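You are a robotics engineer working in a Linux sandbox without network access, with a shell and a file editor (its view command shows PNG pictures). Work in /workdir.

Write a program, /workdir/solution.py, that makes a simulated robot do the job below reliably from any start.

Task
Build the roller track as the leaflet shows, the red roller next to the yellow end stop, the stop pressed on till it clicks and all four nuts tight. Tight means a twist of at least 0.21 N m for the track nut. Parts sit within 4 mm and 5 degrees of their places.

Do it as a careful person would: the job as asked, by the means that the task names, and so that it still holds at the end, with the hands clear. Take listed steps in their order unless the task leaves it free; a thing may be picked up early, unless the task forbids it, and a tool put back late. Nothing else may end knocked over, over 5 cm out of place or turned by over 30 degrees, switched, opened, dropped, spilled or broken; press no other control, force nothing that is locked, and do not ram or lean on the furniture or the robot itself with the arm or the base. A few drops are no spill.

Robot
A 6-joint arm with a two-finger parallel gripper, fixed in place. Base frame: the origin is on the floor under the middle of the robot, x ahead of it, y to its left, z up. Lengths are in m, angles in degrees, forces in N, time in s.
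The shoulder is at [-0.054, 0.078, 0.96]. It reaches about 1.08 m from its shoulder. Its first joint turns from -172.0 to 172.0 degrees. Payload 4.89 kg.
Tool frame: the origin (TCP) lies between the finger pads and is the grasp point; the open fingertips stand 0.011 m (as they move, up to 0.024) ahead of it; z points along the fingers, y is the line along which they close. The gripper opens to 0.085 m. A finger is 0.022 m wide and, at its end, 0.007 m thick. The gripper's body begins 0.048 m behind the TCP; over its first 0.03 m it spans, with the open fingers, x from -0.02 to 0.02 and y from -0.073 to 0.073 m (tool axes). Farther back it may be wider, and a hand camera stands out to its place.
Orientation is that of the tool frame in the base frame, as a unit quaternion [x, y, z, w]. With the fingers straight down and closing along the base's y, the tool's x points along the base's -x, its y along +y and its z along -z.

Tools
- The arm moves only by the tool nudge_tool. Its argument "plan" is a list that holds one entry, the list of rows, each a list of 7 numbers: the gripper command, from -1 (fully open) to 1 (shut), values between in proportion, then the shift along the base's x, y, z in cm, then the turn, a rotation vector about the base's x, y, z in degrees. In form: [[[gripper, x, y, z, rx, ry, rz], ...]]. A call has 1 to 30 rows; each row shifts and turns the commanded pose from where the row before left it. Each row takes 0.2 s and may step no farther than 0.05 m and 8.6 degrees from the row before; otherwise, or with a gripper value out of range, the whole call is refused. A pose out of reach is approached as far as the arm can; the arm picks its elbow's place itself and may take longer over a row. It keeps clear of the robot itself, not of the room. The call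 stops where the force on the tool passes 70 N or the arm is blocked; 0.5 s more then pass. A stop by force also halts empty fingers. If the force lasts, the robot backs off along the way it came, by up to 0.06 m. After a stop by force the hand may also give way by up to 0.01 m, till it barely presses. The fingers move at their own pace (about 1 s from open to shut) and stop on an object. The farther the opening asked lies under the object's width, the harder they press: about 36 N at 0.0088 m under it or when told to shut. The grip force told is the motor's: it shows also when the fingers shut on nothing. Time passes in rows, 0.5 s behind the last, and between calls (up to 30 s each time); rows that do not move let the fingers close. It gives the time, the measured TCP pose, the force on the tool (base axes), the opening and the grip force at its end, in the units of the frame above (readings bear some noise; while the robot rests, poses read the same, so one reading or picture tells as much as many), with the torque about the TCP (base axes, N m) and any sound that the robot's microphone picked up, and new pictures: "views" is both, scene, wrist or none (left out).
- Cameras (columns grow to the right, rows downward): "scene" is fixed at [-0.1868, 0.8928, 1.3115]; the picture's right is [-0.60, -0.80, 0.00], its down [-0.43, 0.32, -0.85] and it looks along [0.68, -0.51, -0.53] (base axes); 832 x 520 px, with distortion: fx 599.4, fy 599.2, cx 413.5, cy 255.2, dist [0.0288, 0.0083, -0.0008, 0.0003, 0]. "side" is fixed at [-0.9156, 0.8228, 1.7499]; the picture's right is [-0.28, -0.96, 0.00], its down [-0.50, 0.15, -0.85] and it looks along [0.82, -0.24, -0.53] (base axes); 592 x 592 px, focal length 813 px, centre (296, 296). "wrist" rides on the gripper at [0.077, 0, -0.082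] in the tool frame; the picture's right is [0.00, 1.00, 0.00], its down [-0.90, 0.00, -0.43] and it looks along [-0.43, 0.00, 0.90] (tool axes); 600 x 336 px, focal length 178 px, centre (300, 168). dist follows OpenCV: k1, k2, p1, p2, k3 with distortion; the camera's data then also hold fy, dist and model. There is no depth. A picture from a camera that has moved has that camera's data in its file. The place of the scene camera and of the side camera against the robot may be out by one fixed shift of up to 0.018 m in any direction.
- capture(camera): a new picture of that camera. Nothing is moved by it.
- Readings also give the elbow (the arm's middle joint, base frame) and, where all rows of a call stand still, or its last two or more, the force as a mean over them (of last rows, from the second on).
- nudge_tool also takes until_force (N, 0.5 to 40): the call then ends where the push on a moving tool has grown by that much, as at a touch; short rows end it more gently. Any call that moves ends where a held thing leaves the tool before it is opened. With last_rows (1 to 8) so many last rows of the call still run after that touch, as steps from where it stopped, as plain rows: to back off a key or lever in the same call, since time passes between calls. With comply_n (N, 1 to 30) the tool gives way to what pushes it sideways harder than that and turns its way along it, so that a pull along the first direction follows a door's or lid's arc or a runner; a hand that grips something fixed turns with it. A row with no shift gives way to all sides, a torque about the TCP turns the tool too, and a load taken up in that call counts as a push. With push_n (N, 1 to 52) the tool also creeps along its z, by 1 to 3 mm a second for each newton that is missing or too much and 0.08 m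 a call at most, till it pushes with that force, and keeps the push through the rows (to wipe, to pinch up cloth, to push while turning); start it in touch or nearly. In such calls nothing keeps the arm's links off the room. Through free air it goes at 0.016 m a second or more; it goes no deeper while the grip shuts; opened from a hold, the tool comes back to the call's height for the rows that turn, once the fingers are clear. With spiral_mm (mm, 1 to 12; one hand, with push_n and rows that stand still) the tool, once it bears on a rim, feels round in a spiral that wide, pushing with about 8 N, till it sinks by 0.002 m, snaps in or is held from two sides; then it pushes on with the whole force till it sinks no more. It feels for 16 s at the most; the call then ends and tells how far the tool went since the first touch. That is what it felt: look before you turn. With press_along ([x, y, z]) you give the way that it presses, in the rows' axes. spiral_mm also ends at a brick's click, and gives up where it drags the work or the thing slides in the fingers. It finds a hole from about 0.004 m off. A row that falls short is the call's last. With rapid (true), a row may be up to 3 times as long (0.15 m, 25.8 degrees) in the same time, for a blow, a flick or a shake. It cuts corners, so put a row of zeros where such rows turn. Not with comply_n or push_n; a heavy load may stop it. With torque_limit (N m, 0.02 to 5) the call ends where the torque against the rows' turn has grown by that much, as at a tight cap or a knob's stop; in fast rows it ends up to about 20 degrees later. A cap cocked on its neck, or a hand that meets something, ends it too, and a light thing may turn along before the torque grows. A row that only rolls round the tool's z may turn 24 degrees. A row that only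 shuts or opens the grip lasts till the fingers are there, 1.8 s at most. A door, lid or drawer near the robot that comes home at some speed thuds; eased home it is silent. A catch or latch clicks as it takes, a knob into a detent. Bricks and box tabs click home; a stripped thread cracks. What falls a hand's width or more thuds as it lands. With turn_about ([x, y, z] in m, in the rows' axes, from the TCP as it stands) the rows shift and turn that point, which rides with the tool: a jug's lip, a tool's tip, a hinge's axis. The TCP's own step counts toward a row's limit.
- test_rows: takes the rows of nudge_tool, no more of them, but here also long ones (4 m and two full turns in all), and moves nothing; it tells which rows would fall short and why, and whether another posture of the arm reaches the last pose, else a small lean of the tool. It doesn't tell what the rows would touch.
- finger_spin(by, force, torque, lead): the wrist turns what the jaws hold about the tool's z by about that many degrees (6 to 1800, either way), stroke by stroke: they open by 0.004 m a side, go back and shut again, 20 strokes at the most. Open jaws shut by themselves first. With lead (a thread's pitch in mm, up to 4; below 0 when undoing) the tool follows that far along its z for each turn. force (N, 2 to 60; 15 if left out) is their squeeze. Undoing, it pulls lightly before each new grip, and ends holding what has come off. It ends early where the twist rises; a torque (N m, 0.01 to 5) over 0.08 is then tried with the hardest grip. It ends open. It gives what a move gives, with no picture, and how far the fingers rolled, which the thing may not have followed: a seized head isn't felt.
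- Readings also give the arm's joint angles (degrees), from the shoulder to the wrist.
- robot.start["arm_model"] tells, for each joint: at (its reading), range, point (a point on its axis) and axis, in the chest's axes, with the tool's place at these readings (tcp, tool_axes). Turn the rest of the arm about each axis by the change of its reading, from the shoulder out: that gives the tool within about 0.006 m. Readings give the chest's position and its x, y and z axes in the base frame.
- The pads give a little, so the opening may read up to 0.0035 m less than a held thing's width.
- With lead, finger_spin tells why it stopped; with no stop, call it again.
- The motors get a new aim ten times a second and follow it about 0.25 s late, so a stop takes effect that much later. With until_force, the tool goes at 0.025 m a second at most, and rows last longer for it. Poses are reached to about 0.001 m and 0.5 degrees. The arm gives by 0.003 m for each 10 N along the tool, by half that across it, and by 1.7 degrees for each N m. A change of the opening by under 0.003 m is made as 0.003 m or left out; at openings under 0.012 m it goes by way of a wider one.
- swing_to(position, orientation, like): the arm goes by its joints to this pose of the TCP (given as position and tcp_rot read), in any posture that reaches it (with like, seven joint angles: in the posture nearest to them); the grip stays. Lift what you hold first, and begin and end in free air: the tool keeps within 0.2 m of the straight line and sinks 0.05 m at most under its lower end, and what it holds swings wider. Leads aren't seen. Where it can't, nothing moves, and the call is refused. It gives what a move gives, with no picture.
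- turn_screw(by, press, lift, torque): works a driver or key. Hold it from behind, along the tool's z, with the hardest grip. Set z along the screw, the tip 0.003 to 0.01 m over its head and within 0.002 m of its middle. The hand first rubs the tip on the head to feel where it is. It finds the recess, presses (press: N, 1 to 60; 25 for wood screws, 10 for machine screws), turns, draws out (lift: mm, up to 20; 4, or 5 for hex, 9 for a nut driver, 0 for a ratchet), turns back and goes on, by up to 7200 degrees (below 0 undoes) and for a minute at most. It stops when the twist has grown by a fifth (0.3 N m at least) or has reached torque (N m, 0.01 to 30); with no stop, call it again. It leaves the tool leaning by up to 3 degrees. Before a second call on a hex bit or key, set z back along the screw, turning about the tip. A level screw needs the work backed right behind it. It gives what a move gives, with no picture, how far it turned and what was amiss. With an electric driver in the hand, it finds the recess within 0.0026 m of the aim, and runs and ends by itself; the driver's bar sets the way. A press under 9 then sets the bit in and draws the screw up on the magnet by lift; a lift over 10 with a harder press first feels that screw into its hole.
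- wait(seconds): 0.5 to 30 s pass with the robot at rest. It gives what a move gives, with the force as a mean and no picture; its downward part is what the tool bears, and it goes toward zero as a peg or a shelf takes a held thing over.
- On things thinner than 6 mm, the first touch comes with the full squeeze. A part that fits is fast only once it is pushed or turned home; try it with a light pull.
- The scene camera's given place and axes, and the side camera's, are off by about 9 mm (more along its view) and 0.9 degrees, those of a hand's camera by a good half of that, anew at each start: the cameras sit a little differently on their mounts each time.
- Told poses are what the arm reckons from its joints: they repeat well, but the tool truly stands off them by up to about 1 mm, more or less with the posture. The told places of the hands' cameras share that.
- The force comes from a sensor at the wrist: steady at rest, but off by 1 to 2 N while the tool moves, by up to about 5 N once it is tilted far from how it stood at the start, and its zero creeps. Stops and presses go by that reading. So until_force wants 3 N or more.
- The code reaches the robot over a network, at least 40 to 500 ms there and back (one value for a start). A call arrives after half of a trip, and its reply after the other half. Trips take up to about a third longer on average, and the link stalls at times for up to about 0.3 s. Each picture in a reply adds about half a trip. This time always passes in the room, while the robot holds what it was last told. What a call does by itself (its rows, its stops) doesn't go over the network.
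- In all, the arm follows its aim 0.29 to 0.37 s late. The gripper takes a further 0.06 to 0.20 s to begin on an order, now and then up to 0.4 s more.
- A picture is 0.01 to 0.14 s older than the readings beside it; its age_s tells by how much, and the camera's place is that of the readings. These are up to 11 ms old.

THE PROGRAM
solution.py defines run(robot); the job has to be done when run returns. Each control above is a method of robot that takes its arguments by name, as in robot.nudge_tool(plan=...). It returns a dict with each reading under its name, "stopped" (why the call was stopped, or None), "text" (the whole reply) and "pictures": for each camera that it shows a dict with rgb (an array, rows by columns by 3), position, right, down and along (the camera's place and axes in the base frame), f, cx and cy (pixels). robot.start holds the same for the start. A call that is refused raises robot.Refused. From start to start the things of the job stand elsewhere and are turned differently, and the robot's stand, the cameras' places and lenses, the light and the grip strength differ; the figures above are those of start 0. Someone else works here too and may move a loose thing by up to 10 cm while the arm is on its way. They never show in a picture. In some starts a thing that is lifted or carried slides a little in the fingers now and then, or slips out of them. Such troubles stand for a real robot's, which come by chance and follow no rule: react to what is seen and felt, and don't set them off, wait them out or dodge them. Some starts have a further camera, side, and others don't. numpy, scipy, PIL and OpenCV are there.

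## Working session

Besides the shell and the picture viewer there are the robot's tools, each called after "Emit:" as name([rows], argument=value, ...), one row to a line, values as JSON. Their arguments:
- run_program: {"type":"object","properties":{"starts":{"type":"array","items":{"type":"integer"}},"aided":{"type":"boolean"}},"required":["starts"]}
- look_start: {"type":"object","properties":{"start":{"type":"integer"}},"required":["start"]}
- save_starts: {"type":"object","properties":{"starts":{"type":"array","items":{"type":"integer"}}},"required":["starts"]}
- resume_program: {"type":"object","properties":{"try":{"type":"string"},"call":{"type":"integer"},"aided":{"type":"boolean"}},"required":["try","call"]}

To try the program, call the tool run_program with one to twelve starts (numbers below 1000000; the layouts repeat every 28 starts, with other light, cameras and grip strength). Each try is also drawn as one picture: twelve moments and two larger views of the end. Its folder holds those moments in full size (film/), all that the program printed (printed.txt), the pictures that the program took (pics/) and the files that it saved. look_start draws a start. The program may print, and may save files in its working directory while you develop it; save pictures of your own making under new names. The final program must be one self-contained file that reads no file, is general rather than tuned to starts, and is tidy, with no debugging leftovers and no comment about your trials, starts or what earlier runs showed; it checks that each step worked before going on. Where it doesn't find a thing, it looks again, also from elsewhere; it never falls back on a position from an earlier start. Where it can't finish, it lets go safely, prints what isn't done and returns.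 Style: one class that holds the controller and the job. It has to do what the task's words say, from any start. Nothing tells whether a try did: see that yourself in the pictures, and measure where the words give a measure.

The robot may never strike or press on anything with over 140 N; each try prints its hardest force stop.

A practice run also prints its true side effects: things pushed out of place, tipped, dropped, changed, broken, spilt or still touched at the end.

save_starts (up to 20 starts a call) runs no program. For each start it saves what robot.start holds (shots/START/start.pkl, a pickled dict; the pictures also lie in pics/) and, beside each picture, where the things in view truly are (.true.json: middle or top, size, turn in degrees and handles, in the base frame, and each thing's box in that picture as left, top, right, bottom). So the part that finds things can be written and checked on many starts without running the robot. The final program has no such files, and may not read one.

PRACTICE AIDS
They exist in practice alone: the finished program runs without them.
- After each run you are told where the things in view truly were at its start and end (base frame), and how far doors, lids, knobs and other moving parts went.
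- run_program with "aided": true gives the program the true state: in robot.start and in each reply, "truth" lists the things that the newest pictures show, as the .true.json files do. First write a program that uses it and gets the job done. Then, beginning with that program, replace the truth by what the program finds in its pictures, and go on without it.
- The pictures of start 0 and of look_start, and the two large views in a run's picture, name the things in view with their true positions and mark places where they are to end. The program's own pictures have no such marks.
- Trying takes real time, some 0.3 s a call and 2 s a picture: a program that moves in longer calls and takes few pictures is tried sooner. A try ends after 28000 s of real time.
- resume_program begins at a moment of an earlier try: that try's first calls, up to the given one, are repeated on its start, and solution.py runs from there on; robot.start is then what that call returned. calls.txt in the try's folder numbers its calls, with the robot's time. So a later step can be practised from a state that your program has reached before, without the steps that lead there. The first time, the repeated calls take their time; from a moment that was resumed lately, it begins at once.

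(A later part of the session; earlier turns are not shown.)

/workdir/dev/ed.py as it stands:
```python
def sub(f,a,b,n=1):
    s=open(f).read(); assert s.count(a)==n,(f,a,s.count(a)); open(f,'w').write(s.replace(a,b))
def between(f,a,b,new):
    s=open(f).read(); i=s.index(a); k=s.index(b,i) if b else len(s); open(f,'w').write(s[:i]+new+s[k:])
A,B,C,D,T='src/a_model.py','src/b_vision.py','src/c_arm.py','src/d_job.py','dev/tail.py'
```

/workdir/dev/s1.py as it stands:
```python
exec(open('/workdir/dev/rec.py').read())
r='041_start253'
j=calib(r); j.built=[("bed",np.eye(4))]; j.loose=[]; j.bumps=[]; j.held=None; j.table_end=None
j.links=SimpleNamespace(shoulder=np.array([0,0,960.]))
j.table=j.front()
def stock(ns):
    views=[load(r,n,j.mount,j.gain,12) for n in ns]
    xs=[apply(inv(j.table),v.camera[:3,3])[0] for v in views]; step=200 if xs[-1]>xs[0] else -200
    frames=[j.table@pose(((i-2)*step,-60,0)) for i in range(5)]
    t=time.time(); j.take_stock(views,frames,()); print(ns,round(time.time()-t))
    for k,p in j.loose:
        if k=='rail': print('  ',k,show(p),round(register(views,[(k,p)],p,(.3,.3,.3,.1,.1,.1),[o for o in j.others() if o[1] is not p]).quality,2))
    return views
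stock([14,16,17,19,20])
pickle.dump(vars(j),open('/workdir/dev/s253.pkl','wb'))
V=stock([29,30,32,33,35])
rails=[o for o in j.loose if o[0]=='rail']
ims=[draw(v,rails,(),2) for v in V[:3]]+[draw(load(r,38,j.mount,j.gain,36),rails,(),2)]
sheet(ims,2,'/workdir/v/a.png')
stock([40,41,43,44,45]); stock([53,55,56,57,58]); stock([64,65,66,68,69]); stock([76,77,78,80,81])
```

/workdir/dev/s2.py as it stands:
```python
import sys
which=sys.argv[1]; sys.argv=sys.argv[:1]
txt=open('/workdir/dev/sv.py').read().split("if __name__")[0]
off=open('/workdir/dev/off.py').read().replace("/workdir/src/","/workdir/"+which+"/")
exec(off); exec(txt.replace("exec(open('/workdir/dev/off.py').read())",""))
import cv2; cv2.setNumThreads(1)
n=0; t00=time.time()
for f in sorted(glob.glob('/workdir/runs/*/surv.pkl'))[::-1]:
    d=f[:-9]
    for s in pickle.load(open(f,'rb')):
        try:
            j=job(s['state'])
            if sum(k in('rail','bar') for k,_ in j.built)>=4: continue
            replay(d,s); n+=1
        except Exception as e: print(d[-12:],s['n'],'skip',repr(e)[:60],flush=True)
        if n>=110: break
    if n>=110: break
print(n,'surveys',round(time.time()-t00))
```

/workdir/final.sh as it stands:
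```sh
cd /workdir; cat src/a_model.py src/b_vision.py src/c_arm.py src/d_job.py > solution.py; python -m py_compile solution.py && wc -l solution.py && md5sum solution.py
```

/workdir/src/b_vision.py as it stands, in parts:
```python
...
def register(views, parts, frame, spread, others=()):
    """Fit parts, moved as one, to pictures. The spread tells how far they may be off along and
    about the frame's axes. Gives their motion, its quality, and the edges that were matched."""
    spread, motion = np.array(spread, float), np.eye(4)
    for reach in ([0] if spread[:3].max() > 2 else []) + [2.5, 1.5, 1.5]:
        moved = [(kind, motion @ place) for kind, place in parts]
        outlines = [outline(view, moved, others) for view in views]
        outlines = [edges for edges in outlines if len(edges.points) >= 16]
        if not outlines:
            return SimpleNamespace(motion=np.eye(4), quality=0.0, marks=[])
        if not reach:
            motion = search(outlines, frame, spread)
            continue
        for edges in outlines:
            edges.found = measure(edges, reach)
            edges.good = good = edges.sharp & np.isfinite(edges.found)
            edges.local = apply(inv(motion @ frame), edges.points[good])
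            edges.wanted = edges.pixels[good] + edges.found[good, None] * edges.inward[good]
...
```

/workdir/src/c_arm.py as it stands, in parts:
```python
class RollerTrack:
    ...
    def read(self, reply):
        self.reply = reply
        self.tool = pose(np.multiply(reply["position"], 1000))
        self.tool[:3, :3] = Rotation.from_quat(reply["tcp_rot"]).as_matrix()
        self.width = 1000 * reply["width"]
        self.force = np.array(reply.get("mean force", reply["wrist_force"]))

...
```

```bash
cd /workdir && cat src/a_model.py src/c_arm.py
```

```text
"""Build the roller track: rails, rollers, keeper bars, nuts and end stop.

Lengths are in mm and angles in degrees. A pose is a 4 x 4 matrix in the base frame. The bed's
frame lies on the table under its middle, x along the arrow. A part's frame lies in its middle,
x along its length and z up as it is built in; the fingers close along its y.
"""
from contextlib import suppress
from itertools import product
from types import SimpleNamespace

import cv2
import numpy as np
from numpy.linalg import inv, norm
from scipy.optimize import least_squares
from scipy.spatial import KDTree
from scipy.spatial.transform import Rotation

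X, Y, Z = np.eye(3)
DOWN = np.diag([-1.0, 1.0, -1.0, 1.0])
COLOURS = ("grey", "yellow", "blue", "red", "white", "steel", "black")
BED_RGB = np.array([112.0, 114.0, 128.0])
ARROW = np.array([(-60, -8), (18, -8), (18, -23), (61, 0), (18, 23), (18, 8), (-60, 8)], float)
STUD_X, STUD_Y, STUD_TOP = 136, 88, 58
PEG_X, PEG_Y, PEG_TOP = 141, 26, 30
TRIES = 12
FLIP = 55
SLOTS = 43 * (np.arange(6) - 2.5)


def pose(point=(0, 0, 0), yaw=0, pitch=0, roll=0):
    matrix = np.eye(4)
    matrix[:3, :3] = Rotation.from_euler("ZYX", [yaw, pitch, roll], degrees=True).as_matrix()
    matrix[:3, 3] = point
    return matrix


def twist(step):
    """The pose made of a shift and a rotation vector."""
    matrix = np.eye(4)
    matrix[:3, :3] = Rotation.from_rotvec(step[3:], degrees=True).as_matrix()
    matrix[:3, 3] = step[:3]
    return matrix


def apply(matrix, points):
    return np.asarray(points, float) @ matrix[:3, :3].T + matrix[:3, 3]


def turn_between(start, end):
    return Rotation.from_matrix(end[:3, :3] @ start[:3, :3].T).as_rotvec(degrees=True)


def blend(start, end, share):
    place = twist(np.r_[0, 0, 0, share * turn_between(start, end)]) @ start
    place[:3, 3] = (start + share * (end - start))[:3, 3]
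    return place


def bearing(vector):
    return np.degrees(np.arctan2(vector[1], vector[0]))


def toward(angle):
    return np.array([np.cos(np.radians(angle)), np.sin(np.radians(angle)), 0.0])


def wrap(angle):
    return (angle + 180) % 360 - 180


def ramp(value, zero, one):
    return np.clip((value - zero) / (one - zero), 0, 1)


def ranked(finds):
    """Finds, each of which begins with its score, the best first."""
    return sorted(finds, key=lambda find: -find[0])


def fingertip(opening):
    """How far the fingertips stand ahead of the TCP; they swing on 57 mm links."""
    return np.sqrt(57.15 ** 2 - (opening / 2 - 5.7) ** 2) - 32.7


def corners(low, high):
    return np.array(list(product(*zip(low, high))), float)


def edge_rows(points, first, second, first_width, second_width, colour):
    """Points on an edge, each with the normals and the widths of the two faces that meet there."""
    rows = np.zeros((len(points), 12))
    rows[:, :3], rows[:, 3:6], rows[:, 6:9] = points, first, second
    rows[:, 9:] = first_width, second_width, COLOURS.index(colour)
    return rows


def line_edge(start, end, *faces):
    count = int(max(4, norm(np.subtract(end, start)) / 7))
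    return edge_rows(np.linspace(start, end, count + 2)[1:-1], *faces)


def ring_edge(centre, axis, radius, face, depth, colour, hole=False):
    """Points on a circle between a flat face and a round one, which have the given widths."""
    angles = np.linspace(0, 2 * np.pi, 12 if hole else 24, endpoint=False)[:, None]
    radial = np.cos(angles) * Y + np.sin(angles) * np.cross(axis, Y)
    return edge_rows(centre + radius * radial, axis, -radial if hole else radial,
                     face, depth, colour)


def box_edges(size, colour, centre=(0, 0, 0)):
    axes, rows = np.eye(3), []
    for k, a, b in product(range(3), (-1, 1), (-1, 1)):
        i, j = (k + 1) % 3, (k + 2) % 3
        middle = centre + (a * axes[i] + b * axes[j]) * size / 2
        half = axes[k] * size / 2
        rows.append(line_edge(middle - half, middle + half, a * axes[i], b * axes[j],
                              size[j], size[i], colour))
    return np.vstack(rows)


def make_shapes():
    """For each kind of part: its size, colour and edges; the ways it can rest, each as the height
    of its middle, its pitch and its roll; and if it is round, its axis and its barrel's ends."""
    shapes = {}

    def add(kind, size, colour, edges, rests, axis=None, barrel=None):
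        shapes[kind] = SimpleNamespace(size=np.array(size, float), colour=colour, rests=rests,
                                       edges=np.vstack(edges), axis=axis, barrel=barrel)

    def holes(height, colour):
        return [ring_edge((x, 0, height), Z, 3.6, 6, 0, colour, True) for x in (-STUD_X, STUD_X)]

    arrow = []
    for start, end in zip(ARROW, np.roll(ARROW, -1, axis=0)):
        outward = toward(bearing(end - start) - 90)
        arrow.append(line_edge([*start, 8], [*end, 8], Z, outward, 16, 0, "yellow"))
    add("bed", (310, 200, 16), "grey", [box_edges((310, 200, 8), "grey", 4 * Z), *arrow], [])

    rail = box_edges((300, 20, 30), "blue")
    in_slot = (abs(rail[:, :1] - SLOTS).min(axis=1) < 8) & (rail[:, 2] > 14)
    lips = []
    for x, side in product(SLOTS, (X, -X)):
        lip, foot = x * X + 6.5 * side + 15 * Z, x * X + 4.5 * side + 13 * Z
        lips += [line_edge(lip - 10 * Y, lip + 10 * Y, side + 0.2 * Z, -side, 30, 0, "blue"),
                 line_edge(foot - 10 * Y, foot + 10 * Y, -side, Z, 8, 0, "blue")]
    add("rail", (300, 20, 30), "blue", [rail[~in_slot], *lips, *holes(15, "blue")],
        [(15, 0, 0), (10, 0, 90)])
    add("bar", (300, 20, 6), "steel", [box_edges((300, 20, 6), "steel"), *holes(3, "steel")],
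        [(15, 0, 0)])
    for kind, colour in (("roller", "white"), ("red roller", "red")):
        ends = [ring_edge(77 * axis, axis, 12, 0, 154, colour) for axis in (X, -X)]
        add(kind, (154, 28, 28), colour, ends, [(20, 0, 0)], X, (-75, 75))
    knob = [ring_edge(8 * Z, Z, 13.6, 13.6, 11, "black"),
            ring_edge(8 * Z, Z, 3.75, 6, 0, "black", True),
            ring_edge(-3 * Z, -Z, 13.6, 13.6, 11, "black")]
    boss = [ring_edge(-8 * Z, -Z, 8, 8, 0, "yellow"),
            ring_edge(-8 * Z, -Z, 4, 6, 0, "yellow", True)]
    add("nut", (27.6, 27.6, 16), "black", knob + boss, [(8, 0, 0)], Z, (-2, 7.5))
    add("stop", (84, 18, 62), "yellow", [box_edges((84, 18, 62), "yellow")],
        [(9, 0, 90), (42, 90, 0), (31, 0, 0)])
    shapes["pin"] = SimpleNamespace(size=np.array([8.0, 8.0, 60.0]), axis=Z)
    shapes["axle"] = SimpleNamespace(size=np.array([196.0, 10.0, 16.0]), axis=X)
    return shapes


SHAPES = make_shapes()
STUDS = list(product((-STUD_X, STUD_X), (-STUD_Y, STUD_Y)))
PINS = ([pose((x, y, STUD_TOP - 30)) for x, y in STUDS]
        + [pose((PEG_X, y, PEG_TOP - 30)) for y in (-PEG_Y, PEG_Y)])

# For each kind of part: how many there are; how far under its top and how far from its middle the
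# fingertips may take it; and how high over its seat it meets the track, can catch on a stud's
# tip or shoulder, and may be let go.
HANDLING = {
    kind: SimpleNamespace(count=count, depths=depths, offsets=offsets,
                          entry=entry, catches=catches, slack=slack)
    for kind, count, depths, offsets, entry, catches, slack in (
        ("rail", 2, (18, 12), (0, 25, 50), 50, (50, 37), 4),
        ("roller", 5, (22, 18), (0, 20, 40), 20, (), 4),
        ("red roller", 1, (22, 18), (0, 20, 40), 20, (), 4),
        ("bar", 2, (9.5, 6), (43, 0, 86), 20, (20, 7), 13),
        ("nut", 4, (11, 8), (0,), 14, (), 10),
        ("stop", 1, (19, 12), (0, 18), 22, (22,), 6))}


def distances(points, parts):
    """How far each point is from the nearest of parts, given as (kind, pose); below 0 inside."""
    least = np.full(len(points), np.inf)
    for kind, place in parts:
        shape, local = SHAPES[kind], abs(apply(inv(place), points))
        over = local - shape.size / 2
        if shape.axis is not None:
            radial = norm(local * (1 - shape.axis), axis=1) - shape.size[1] / 2
            over = np.c_[over @ shape.axis, radial]
        least = np.minimum(least, norm(over.clip(0), axis=1) + over.max(1).clip(max=0))
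    return least


def gap(points, parts):
    return distances(points, parts).min()


def lattice(box, count):
    """Points on the lines between a box's corners."""
    first, second = np.triu_indices(len(box), 1)
    return np.linspace(box[first], box[second], count).reshape(-1, 3)


def bulk(kind, place):
    half = SHAPES[kind].size / 2
    return apply(place, lattice(corners(-half, half), 12))


def footing(kind, place):
    """A part's frame as it lies, with z upward and y the way to grip it; and its size in it."""
    shape, up = SHAPES[kind], np.argmax(abs(place[2, :3]))
    along, across = sorted({0, 1, 2} - {up},
                           key=lambda axis: -shape.size[axis] if shape.axis is None else axis == 1)
    frame = place.copy()
    frame[:3, 0], frame[:3, 2] = place[:3, along], place[:3, up] * np.sign(place[2, up])
    frame[:3, 1] = np.cross(frame[:3, 2], frame[:3, 0])
    return frame, shape.size[[along, across, up]]


def unrolled(kind, place):
    """The pose of a round part, turned about its axis till its y lies level."""
    axis = SHAPES[kind].axis
    if axis is None:
        return place
    x, y, z = place[:3, :3] @ axis
    pitch = np.arctan2(-z, np.hypot(x, y)) if axis[0] else np.arctan2(np.hypot(x, y), z)
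    return pose(place[:3, 3], bearing((x, y)), np.degrees(pitch))


def clashes(kind, place, others):
    """Whether a part would stick deep in the other parts."""
    half = SHAPES[kind].size / 2
    core = half - half.min()
    return gap(apply(place, lattice(corners(-core, core), 20)), others) < half.min() - 5


def squared(place, axis):
    """The pose, turned about its own origin till its nearest axis lies along the given one."""
    shares = axis @ place[:3, :3]
    nearest = np.argmax(abs(shares))
    turn = np.cross(place[:3, nearest] * np.sign(shares[nearest]), axis)
    turn *= np.degrees(np.arcsin(min(norm(turn), 1))) / (norm(turn) + 1e-12)
    result = twist(np.r_[0, 0, 0, turn]) @ place
    result[:3, 3] = place[:3, 3]
    return result


def centred(kind, grip):
    """A part's pose in the tool frame, as the flat fingers force it to be."""
    axis = SHAPES[kind].axis
    if axis is None:
        result = squared(grip, Y)
    else:
        x, _, z = grip[:3, :3] @ axis
        pitch = 180 + wrap(2 * bearing((x, -z))) / 2 if axis[0] else bearing((z, x))
        result = pose(grip[:3, 3], 0, pitch)
    result[1, 3] = 0
    return result


class RollerTrack:
    """The arm's controller and the job."""

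    def __init__(self, robot):
        self.robot, self.mishaps = robot, (RuntimeError, ValueError, robot.Refused)
        self.read(robot.start)
        self.aim = self.tool
        self.opening = 85.0
        self.mount, self.gain = np.eye(4), np.ones(3)
        self.bed = self.table = self.table_end = self.room = None
        self.built = [("bed", np.eye(4))]
        self.loose, self.bumps, self.blanks = [], [], []
        self.surveys = 0
        self.held, self.clicked = None, False
        self.links = self.measure_links(robot.start)

    # ---- The arm ----

    @staticmethod
    def measure_links(start):
        model = start["arm_model"]
        points = 1000 * (np.array(model["point"]) + start["chest position"])
        tcp = 1000 * (np.array(model["tcp"]) + start["chest position"])
        axis, fingers = np.array(model["axis"][1]), np.array(model["axis"][6])
        flat = points - np.outer(points @ axis, axis)
        tool = (tcp - points[5]) @ fingers
        wrist = tcp - tool * fingers
        return SimpleNamespace(
            shoulder=np.r_[points[0, :2], points[1, 2]], tool=tool,
            arm=norm(flat[3] - flat[1]) + norm(flat[4] - flat[3]),
            aside=(wrist - points[0]) @ axis, wrist=norm(wrist - wrist @ axis * axis - flat[4]))

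    def wrist_joints(self, place):
        """For a tool pose: the wrist's joints and the forearm's end; the first joint's angle."""
        links, fingers = self.links, place[:3, 2]
        wrist = place[:3, 3] - links.tool * fingers
        way = (wrist - links.shoulder)[:2]
        first = bearing(way) - np.degrees(np.arcsin(links.aside / max(norm(way), 200)))
        aside = toward(first + 90)
        inner = wrist - links.wrist * np.cross(fingers, aside) / norm(np.cross(fingers, aside))
        return np.array([wrist, inner, inner - links.aside * aside]), first

    def posture(self, place):
        """For a tool pose: how much farther the arm could stretch, its first and its last joint."""
        (wrist, inner, forearm), first = self.wrist_joints(place)
        back, out = place[:3, 0], wrist - inner
        spare = self.links.arm - norm(forearm - self.links.shoulder)
        return spare, first, bearing((-back @ out, np.cross(back, out) @ place[:3, 2]))

    def reaches(self, place, spare=6):
        stretch, _, last = self.posture(place)
        return stretch > spare and abs(last) < 168

    def outward(self, point):
        return bearing(point - self.links.shoulder)

    def within_reach(self, place, spare=6):
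        """The pose, drawn toward the robot as far as is needed to reach it."""
        for _ in range(6):
            lack = max(0, spare - self.posture(place)[0])
            place = shifted(place, -lack * toward(self.outward(place[:3, 3])))
        return place

    def read(self, reply):
        self.reply = reply
        self.tool = pose(np.multiply(reply["position"], 1000))
        self.tool[:3, :3] = Rotation.from_quat(reply["tcp_rot"]).as_matrix()
        self.width = 1000 * reply["width"]
        self.force = np.array(reply.get("mean force", reply["wrist_force"]))

    def send(self, path, rest=0, **options):
        """One call through a list of poses. Tells whether all of it ran."""
        rows, last = [], self.aim
        for place in [*path, *[path[-1]] * rest]:
            row = [1 - self.opening / 42.5, *(place - last)[:3, 3] / 10, *turn_between(last, place)]
            rows.append([round(float(value), 5) for value in row])
            last = place
        self.read(self.robot.nudge_tool(plan=[rows], **options))
        self.aim = last
        self.clicked |= "heard: snap" in self.reply["text"]
        if self.held and self.width < self.held.width:
            self.held, self.aim = None, self.tool
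            raise RuntimeError("it slipped out of the fingers")
        return not self.reply["stopped"] and "out of reach" not in self.reply["text"]

    def line_to(self, goal, step):
        """Poses on the straight way to the goal, turning the way that the last joint allows."""
        start = self.aim
        (_, first, last), (_, new_first, new_last) = self.posture(start), self.posture(goal)
        swing = wrap(new_first - first) - (new_last - last)
        swing += wrap(bearing(goal[:3, 1]) - bearing(start[:3, 1]) - swing)
        lean = turn_between(start, pose(yaw=-swing) @ goal)
        way = (goal - start)[:3, 3]
        count = int(max(norm(way) / step, np.hypot(swing, norm(lean)) / 8)) + 1
        path = []
        for share in np.arange(1, count + 1) / count:
            place = pose(yaw=share * swing) @ twist(np.r_[0, 0, 0, share * lean]) @ start
            place[:3, 3] = start[:3, 3] + share * way
            path.append(place)
        return path

    def move(self, goal, rest=0, **options):
        """Move through free air, bending the way inward where it would leave the arm's reach.
        Where the arm meets something, it backs off and keeps the place in mind."""
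        start = self.aim
        for _ in range(2):
            path, last = [], self.aim
            for place in self.line_to(goal, 28 if self.held else 42):
                place = self.within_reach(place, 2)
                count = int(norm((place - last)[:3, 3]) / 48) + 1
                path += [blend(last, place, (index + 1) / count) for index in range(count)]
                last = place
            while len(path) > 27 and self.send(path[:27]):
                path = path[27:]
            if len(path) <= 27 and self.send(path, rest, **options):
                return
            self.aim = self.tool
            if self.reply["stopped"] and (self.held or "left the tool" not in self.reply["text"]):
                self.bumps += [("pin", pose(joint)) for joint in self.wrist_joints(self.tool)[0]]
                self.send(self.line_to(start, 15)[:4])
                self.aim = self.tool
                raise RuntimeError("the arm met something on its way")
        raise RuntimeError("the arm did not get where it was sent")

    def settle(self, goal):
        """Move to a pose exactly, correcting by the readings."""
        for _ in range(4):
            self.move(goal, 2)
            self.aim = blend(self.aim, self.tool, 0.6)
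            if norm((self.tool - goal)[:2, 3]) + 2 * norm(turn_between(self.tool, goal)) < 1.3:
                break

    def feel(self, goal, force=4, step=5, **options):
        """Move slowly and straight until something pushes back. Tells whether something did."""
        start, path = self.aim, self.line_to(goal, step)
        for first in range(0, len(path), 28):
            if not self.send(path[first:first + 28], until_force=force, **options):
                way = (goal - start)[:3, 3]
                share = np.clip((self.tool - start)[:3, 3] @ way / (way @ way + 1e-9), 0, 1)
                self.aim = blend(start, goal, share)
                return True
        return False

    def wiggle(self, size, rise=-1.4):
        """Sweep the hand to and fro by a hair as it sinks or rises, so that a hole finds its stud
        or comes free of it."""
        sweep = [(0, 1.5), (0, -1.5), (0.9, -1.5), (0.9, 1.5), (-0.9, 1.5), (-0.9, -1.5), (0, 0)]
        offsets = np.c_[size * np.repeat(sweep, 2, axis=0), np.linspace(0, rise, 15)[1:]]
        self.send([shifted(self.aim, self.bed[:3, :3] @ offset) for offset in offsets])

    def touch(self, point):
        """Set the shut fingertips down on a point. Tells how much higher they met something."""
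        goal = hand(point + fingertip(0) * Z, bearing(-self.aim[:3, 0]))
        self.move(shifted(self.aim, max(0, (goal - self.aim)[2, 3] + 45) * Z))
        if self.opening:
            self.grip(0)
        self.settle(shifted(goal, 25 * Z))
        self.feel(shifted(goal, -5 * Z), 4, 3)
        return (self.tool - goal)[2, 3]

    def grip(self, opening, **options):
        self.opening = float(np.clip(opening, 0, 85))
        self.send([self.aim], 1, **options)

    def rise(self, height):
        """Go straight up till the TCP is at least that high over the table."""
        lift = self.table[2, 3] + height - self.aim[2, 3]
        if lift > 1:
            self.move(self.within_reach(shifted(self.aim, lift * Z)))

    # ---- Looking ----

    def view(self):
        """The hand camera's picture of the last call."""
        return make_view(self.reply["pictures"]["wrist"], self.mount, self.gain,
                         self.tool, self.width)

    def look(self, goal=None):
        self.move(self.aim if goal is None else goal, 3, views="wrist")
        if goal is not None:
            self.aim = blend(self.aim, self.tool, 0.8)
        return self.view()

    def viewpoint(self, point, heading, pitch, distance):
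        """A tool pose from which the hand camera has a point in its clear field. Where that is
        out of reach, it is swung about the point toward the robot."""
        place = hand((0, 0, 0), heading, pitch)
        place = shifted(place, -apply(place, (-0.2 * X + 0.98 * Z) * distance + (77, 0, -82)))
        for _ in range(16):
            if self.posture(shifted(place, point))[0] < 6:
                place = twist(np.r_[0, 0, 0, 2.5 * toward(self.outward(point) - 90)]) @ place
        return self.within_reach(shifted(place, point))

    def front(self):
        """The bed's frame, turned so that its y points away from the robot."""
        away = self.bed[:3, 1] @ (self.bed[:3, 3] - self.links.shoulder) > 0
        return self.bed @ pose(yaw=0 if away else 180)

    def find_bed(self):
        """Find the bed roughly, in the first pictures or else by looking round."""
        heights = np.arange(-400, -39, 20) + self.links.shoulder[2]
        finds = [seek_bed(make_view(picture, np.eye(4), 1, self.tool if name == "wrist" else None),
                          heights) for name, picture in self.robot.start["pictures"].items()]
        guesses = [place for place, fit in sorted(finds, key=lambda find: -find[1].quality)
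                   if fit.quality > 0.45]
        self.move(self.within_reach(shifted(self.aim, max(0, 1080 - self.aim[2, 3]) * Z)))
        goals = [self.viewpoint(place[:3, 3], self.outward(place[:3, 3]), -10, 420)
                 for place in guesses]
        ahead = self.outward(self.aim[:3, 3])
        goals += [hand(self.links.shoulder + 550 * toward(angle) + 150 * Z, angle, -20)
                  for angle in np.clip(ahead + np.array([0, -30, -60, -90, 0, 30, 60]), -130, 130)]
        for goal in goals:
            place, fit = seek_bed(self.look(goal), heights)
            if fit.quality > 0.6:
                self.bed = levelled(place, place[2, 3])
                return
        raise RuntimeError("the bed was not found")

    def calibrate(self):
        """Look at the bed from several sides to learn its pose and the camera's own."""
        for _ in range(3):
            shots = []
            for turn, pitch, distance in ((0, -10, 330), (0, -35, 300), (80, -20, 260),
                                          (80, 15, 250), (0, 0, 240), (-80, 15, 250),
                                          (-80, -20, 260)):
                heading = bearing(self.front()[:3, 1]) + turn
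                view = self.look(self.viewpoint(self.bed[:3, 3], heading, pitch, distance))
                place, fit = seek_bed(view, self.bed[2, 3] + np.array([-20, 0, 20]))
                if fit.quality > 0.6:
                    self.bed = levelled(place, place[2, 3])
                    if not shots:
                        self.balance(view)
                    shots += fit.outlines
            if len(shots) >= 5:
                mount, bed, miss = solve_mount(shots, self.bed)
                if miss < 0.55:
                    self.mount, self.bed = mount, bed
                    self.table = self.front()
                    return
        raise RuntimeError("the bed was not seen well enough to measure it")

    def balance(self, view):
        """Set the camera's colour gains by the bed's grey."""
        grid = np.mgrid[-120:121:10, -70:71:10, 8:9].reshape(3, -1).T
        where = cells(view, project(view, apply(self.bed, grid[abs(grid[:, 1]) > 30])))
        self.gain = self.gain * BED_RGB / np.median(view.rgb[where][~view.hidden[where]], axis=0)
```

```bash
cd /workdir && python - <<'E'
exec(open('dev/ed.py').read())
sub(B,'''        outlines = [edges for edges in outlines if len(edges.points) >= 16]
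''','''        outlines = [edges for edges in outlines if len(edges.points) >= 16
                    and (len(views) == 1 or norm(edges.inward.mean(0)) < 0.9)]
''')
sub(B,'''    about the frame's axes. Gives their motion, its quality, and the edges that were matched."""
''','''    about the frame's axes. Gives their motion, its quality, and the edges that were matched. Of
    several pictures, one that shows a single side is left out: any straight edge would fit it."""
''')
E
(time python dev/s4.py) 2>&1 | tail -30; (time python dev/s1.py) 2>&1 | tail -30
```

```text
323 [-134.2 -262.1   73.2  179.1   -0.4  179.2]
332 [-140.1 -262.    72.9  178.8   -0.5  178.9]
341 [-141.3 -262.1   72.9  179.1   -0.5  179.3]
349 [-142.9 -262.8   73.1  178.9   -0.6  179. ]
358 [-192.5 -262.4   73.7  178.8   -0.2  179.5]
366 [-185.9 -261.5   73.1  178.8   -0.6  179.6]
375 [-189.  -261.5   72.4  178.7   -0.5  179.1]
384 [-186.6 -261.7   73.   178.8   -0.6  179.1]
front [-240, -248, -248, -248, -248, -256, -256, -256, -256, -256, -256]
[14, 16, 17, 19, 20] -43 0.25 [ -85.  -257.3   15.   178.8    0.     0. ] [0.01 0.03 0.37 0.4 ] [(np.float64(0.37), np.float64(0.52)), (np.float64(0.01), np.float64(0.75)), (np.float64(0.4), np.float64(0.58)), (np.float64(0.03), np.float64(0.74))] True
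[14, 16, 17, 19, 20] 43 0.27 [-168.1 -256.    15.   178.9    0.     0. ] [0.01 0.02 0.39 0.42] [(np.float64(0.42), np.float64(0.53)), (np.float64(0.01), np.float64(0.81)), (np.float64(0.39), np.float64(0.55)), (np.float64(0.02), np.float64(0.7))] True
[67, 68, 70, 71, 72] -43 0.28 [ -90.5 -257.3   14.8  179.1    0.     0. ] [0.01 0.01 0.03 0.37 0.41] [(np.float64(0.01), np.float64(0.45)), (np.float64(0.41), np.float64(0.54)), (np.float64(0.03), np.float64(0.68)), (np.float64(0.37), np.float64(0.58)), (np.float64(0.01), np.float64(0.73))] True
[67, 68, 70, 71, 72] 43 0.16 [-169.4 -262.9   15.   179.     0.     0. ] [0.   0.09] [(np.float64(0.0), np.float64(0.73)), (np.float64(0.09), np.float64(0.61))] True
[85, 86, 87, 88, 90] -43 0.26 [ -87.8 -257.8   15.   179.    -0.     0. ] [0.01 0.38 0.38] [(np.float64(0.38), np.float64(0.59)), (np.float64(0.01), np.float64(0.72)), (np.float64(0.38), np.float64(0.53))] True
[85, 86, 87, 88, 90] 43 0.16 [-177.6 -263.1   15.   179.6    0.    -0. ] [0.12 0.17] [(np.float64(0.12), np.float64(0.64)), (np.float64(0.17), np.float64(0.67))] True
[290, 291, 293, 294, 295] -43 0.26 [ -90.3 -257.6   15.   179.1    0.    -0. ] [0.01 0.02 0.03 0.39 0.4 ] [(np.float64(0.01), np.float64(0.76)), (np.float64(0.4), np.float64(0.58)), (np.float64(0.03), np.float64(0.68)), (np.float64(0.39), np.float64(0.55)), (np.float64(0.02), np.float64(0.45))] True
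[290, 291, 293, 294, 295] 43 0.25 [-169.8 -256.4   15.1  178.9    0.    -0. ] [0.03 0.04 0.34 0.37] [(np.float64(0.03), np.float64(0.73)), (np.float64(0.37), np.float64(0.59)), (np.float64(0.04), np.float64(0.64)), (np.float64(0.34), np.float64(0.54))] True
[299, 300, 301, 302, 304] -43 0.24 [ -87.2 -257.7   15.   178.9   -0.     0. ] [0.01 0.01 0.34 0.37] [(np.float64(0.34), np.float64(0.54)), (np.float64(0.01), np.float64(0.72)), (np.float64(0.37), np.float64(0.59)), (np.float64(0.01), np.float64(0.86))] True
[299, 300, 301, 302, 304] 43 0.14 [-171.6 -262.1   14.9  179.7   -0.     0. ] [0.06 0.17] [(np.float64(0.17), np.float64(0.57)), (np.float64(0.06), np.float64(0.57))] True
true parts
bar [(0.68, 0.25), (0.71, 0.19), (0.6, 0.02), (0.63, 0.13)]
nut [(0.74, 0.13), (0.65, 0.09), (1.0, 0.03), (0.93, 0.13), (0.73, 0.14)]
nut [(0.86, 0.13), (0.8, 0.11), (1.0, 0.02), (0.9, 0.16), (0.81, 0.14)]
nut [(0.84, 0.12), (0.81, 0.01), (1.0, 0.02), (0.81, 0.16)]
nut [(0.81, 0.14), (0.8, 0.16), (0.94, 0.02), (0.78, 0.05), (0.88, 0.13)]
stop [(0.88, 0.6), (0.68, 0.3), (0.69, 0.21), (0.64, 0.03), (0.57, 0.23)]

real	0m3.828s
user	0m3.814s
sys	0m0.160s
041_start253 7 0.27268471628625035 [ 2.   3.3 -1.6  0.3  0.3  0.2] [728.6 504.6 740.7 -42.    0.    0. ]
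[14, 16, 17, 19, 20] 22
   rail [897.8 310.8 756.3  44.9   0.   -0.1] 0.88
   rail [812.4 297.7 756.5  48.1  -0.   -0. ] 0.83
[29, 30, 32, 33, 35] 7
   rail [897.6 310.6 756.   45.    0.   -0.1] 0.85
   rail [782.8 235.1 756.1  48.    0.   -0. ] 0.86
[40, 41, 43, 44, 45] 3
   rail [897.7 310.7 756.3  45.   -0.   -0.1] 0.92
   rail [783.  235.2 756.3  48.    0.   -0.1] 0.82
[53, 55, 56, 57, 58] 3
   rail [897.7 310.4 756.1  45.    0.   -0.2] 0.85
   rail [783.  234.8 756.1  48.    0.   -0.1] 0.88
[64, 65, 66, 68, 69] 3
   rail [897.9 310.6 756.2  45.   -0.   -0.2] 0.93
   rail [783.1 235.1 756.3  48.    0.   -0.2] 0.84
[76, 77, 78, 80, 81] 3
   rail [897.4 310.4 756.3  45.    0.   -0.2] 0.88
   rail [782.9 234.9 756.3  48.    0.   -0.2] 0.85

real	0m47.999s
user	0m47.615s
sys	0m0.572s
```

```bash
cd /workdir && sh final.sh && awk 'length>100' solution.py && cp solution.py cand7.py && cp -r src src_bak10 && (nohup python dev/s2.py src_bak10 > v/new2.txt 2>&1 &) ; sleep 1
```

```text
1813 solution.py
872c885ae517343a875d554a0b303c1c  solution.py
```

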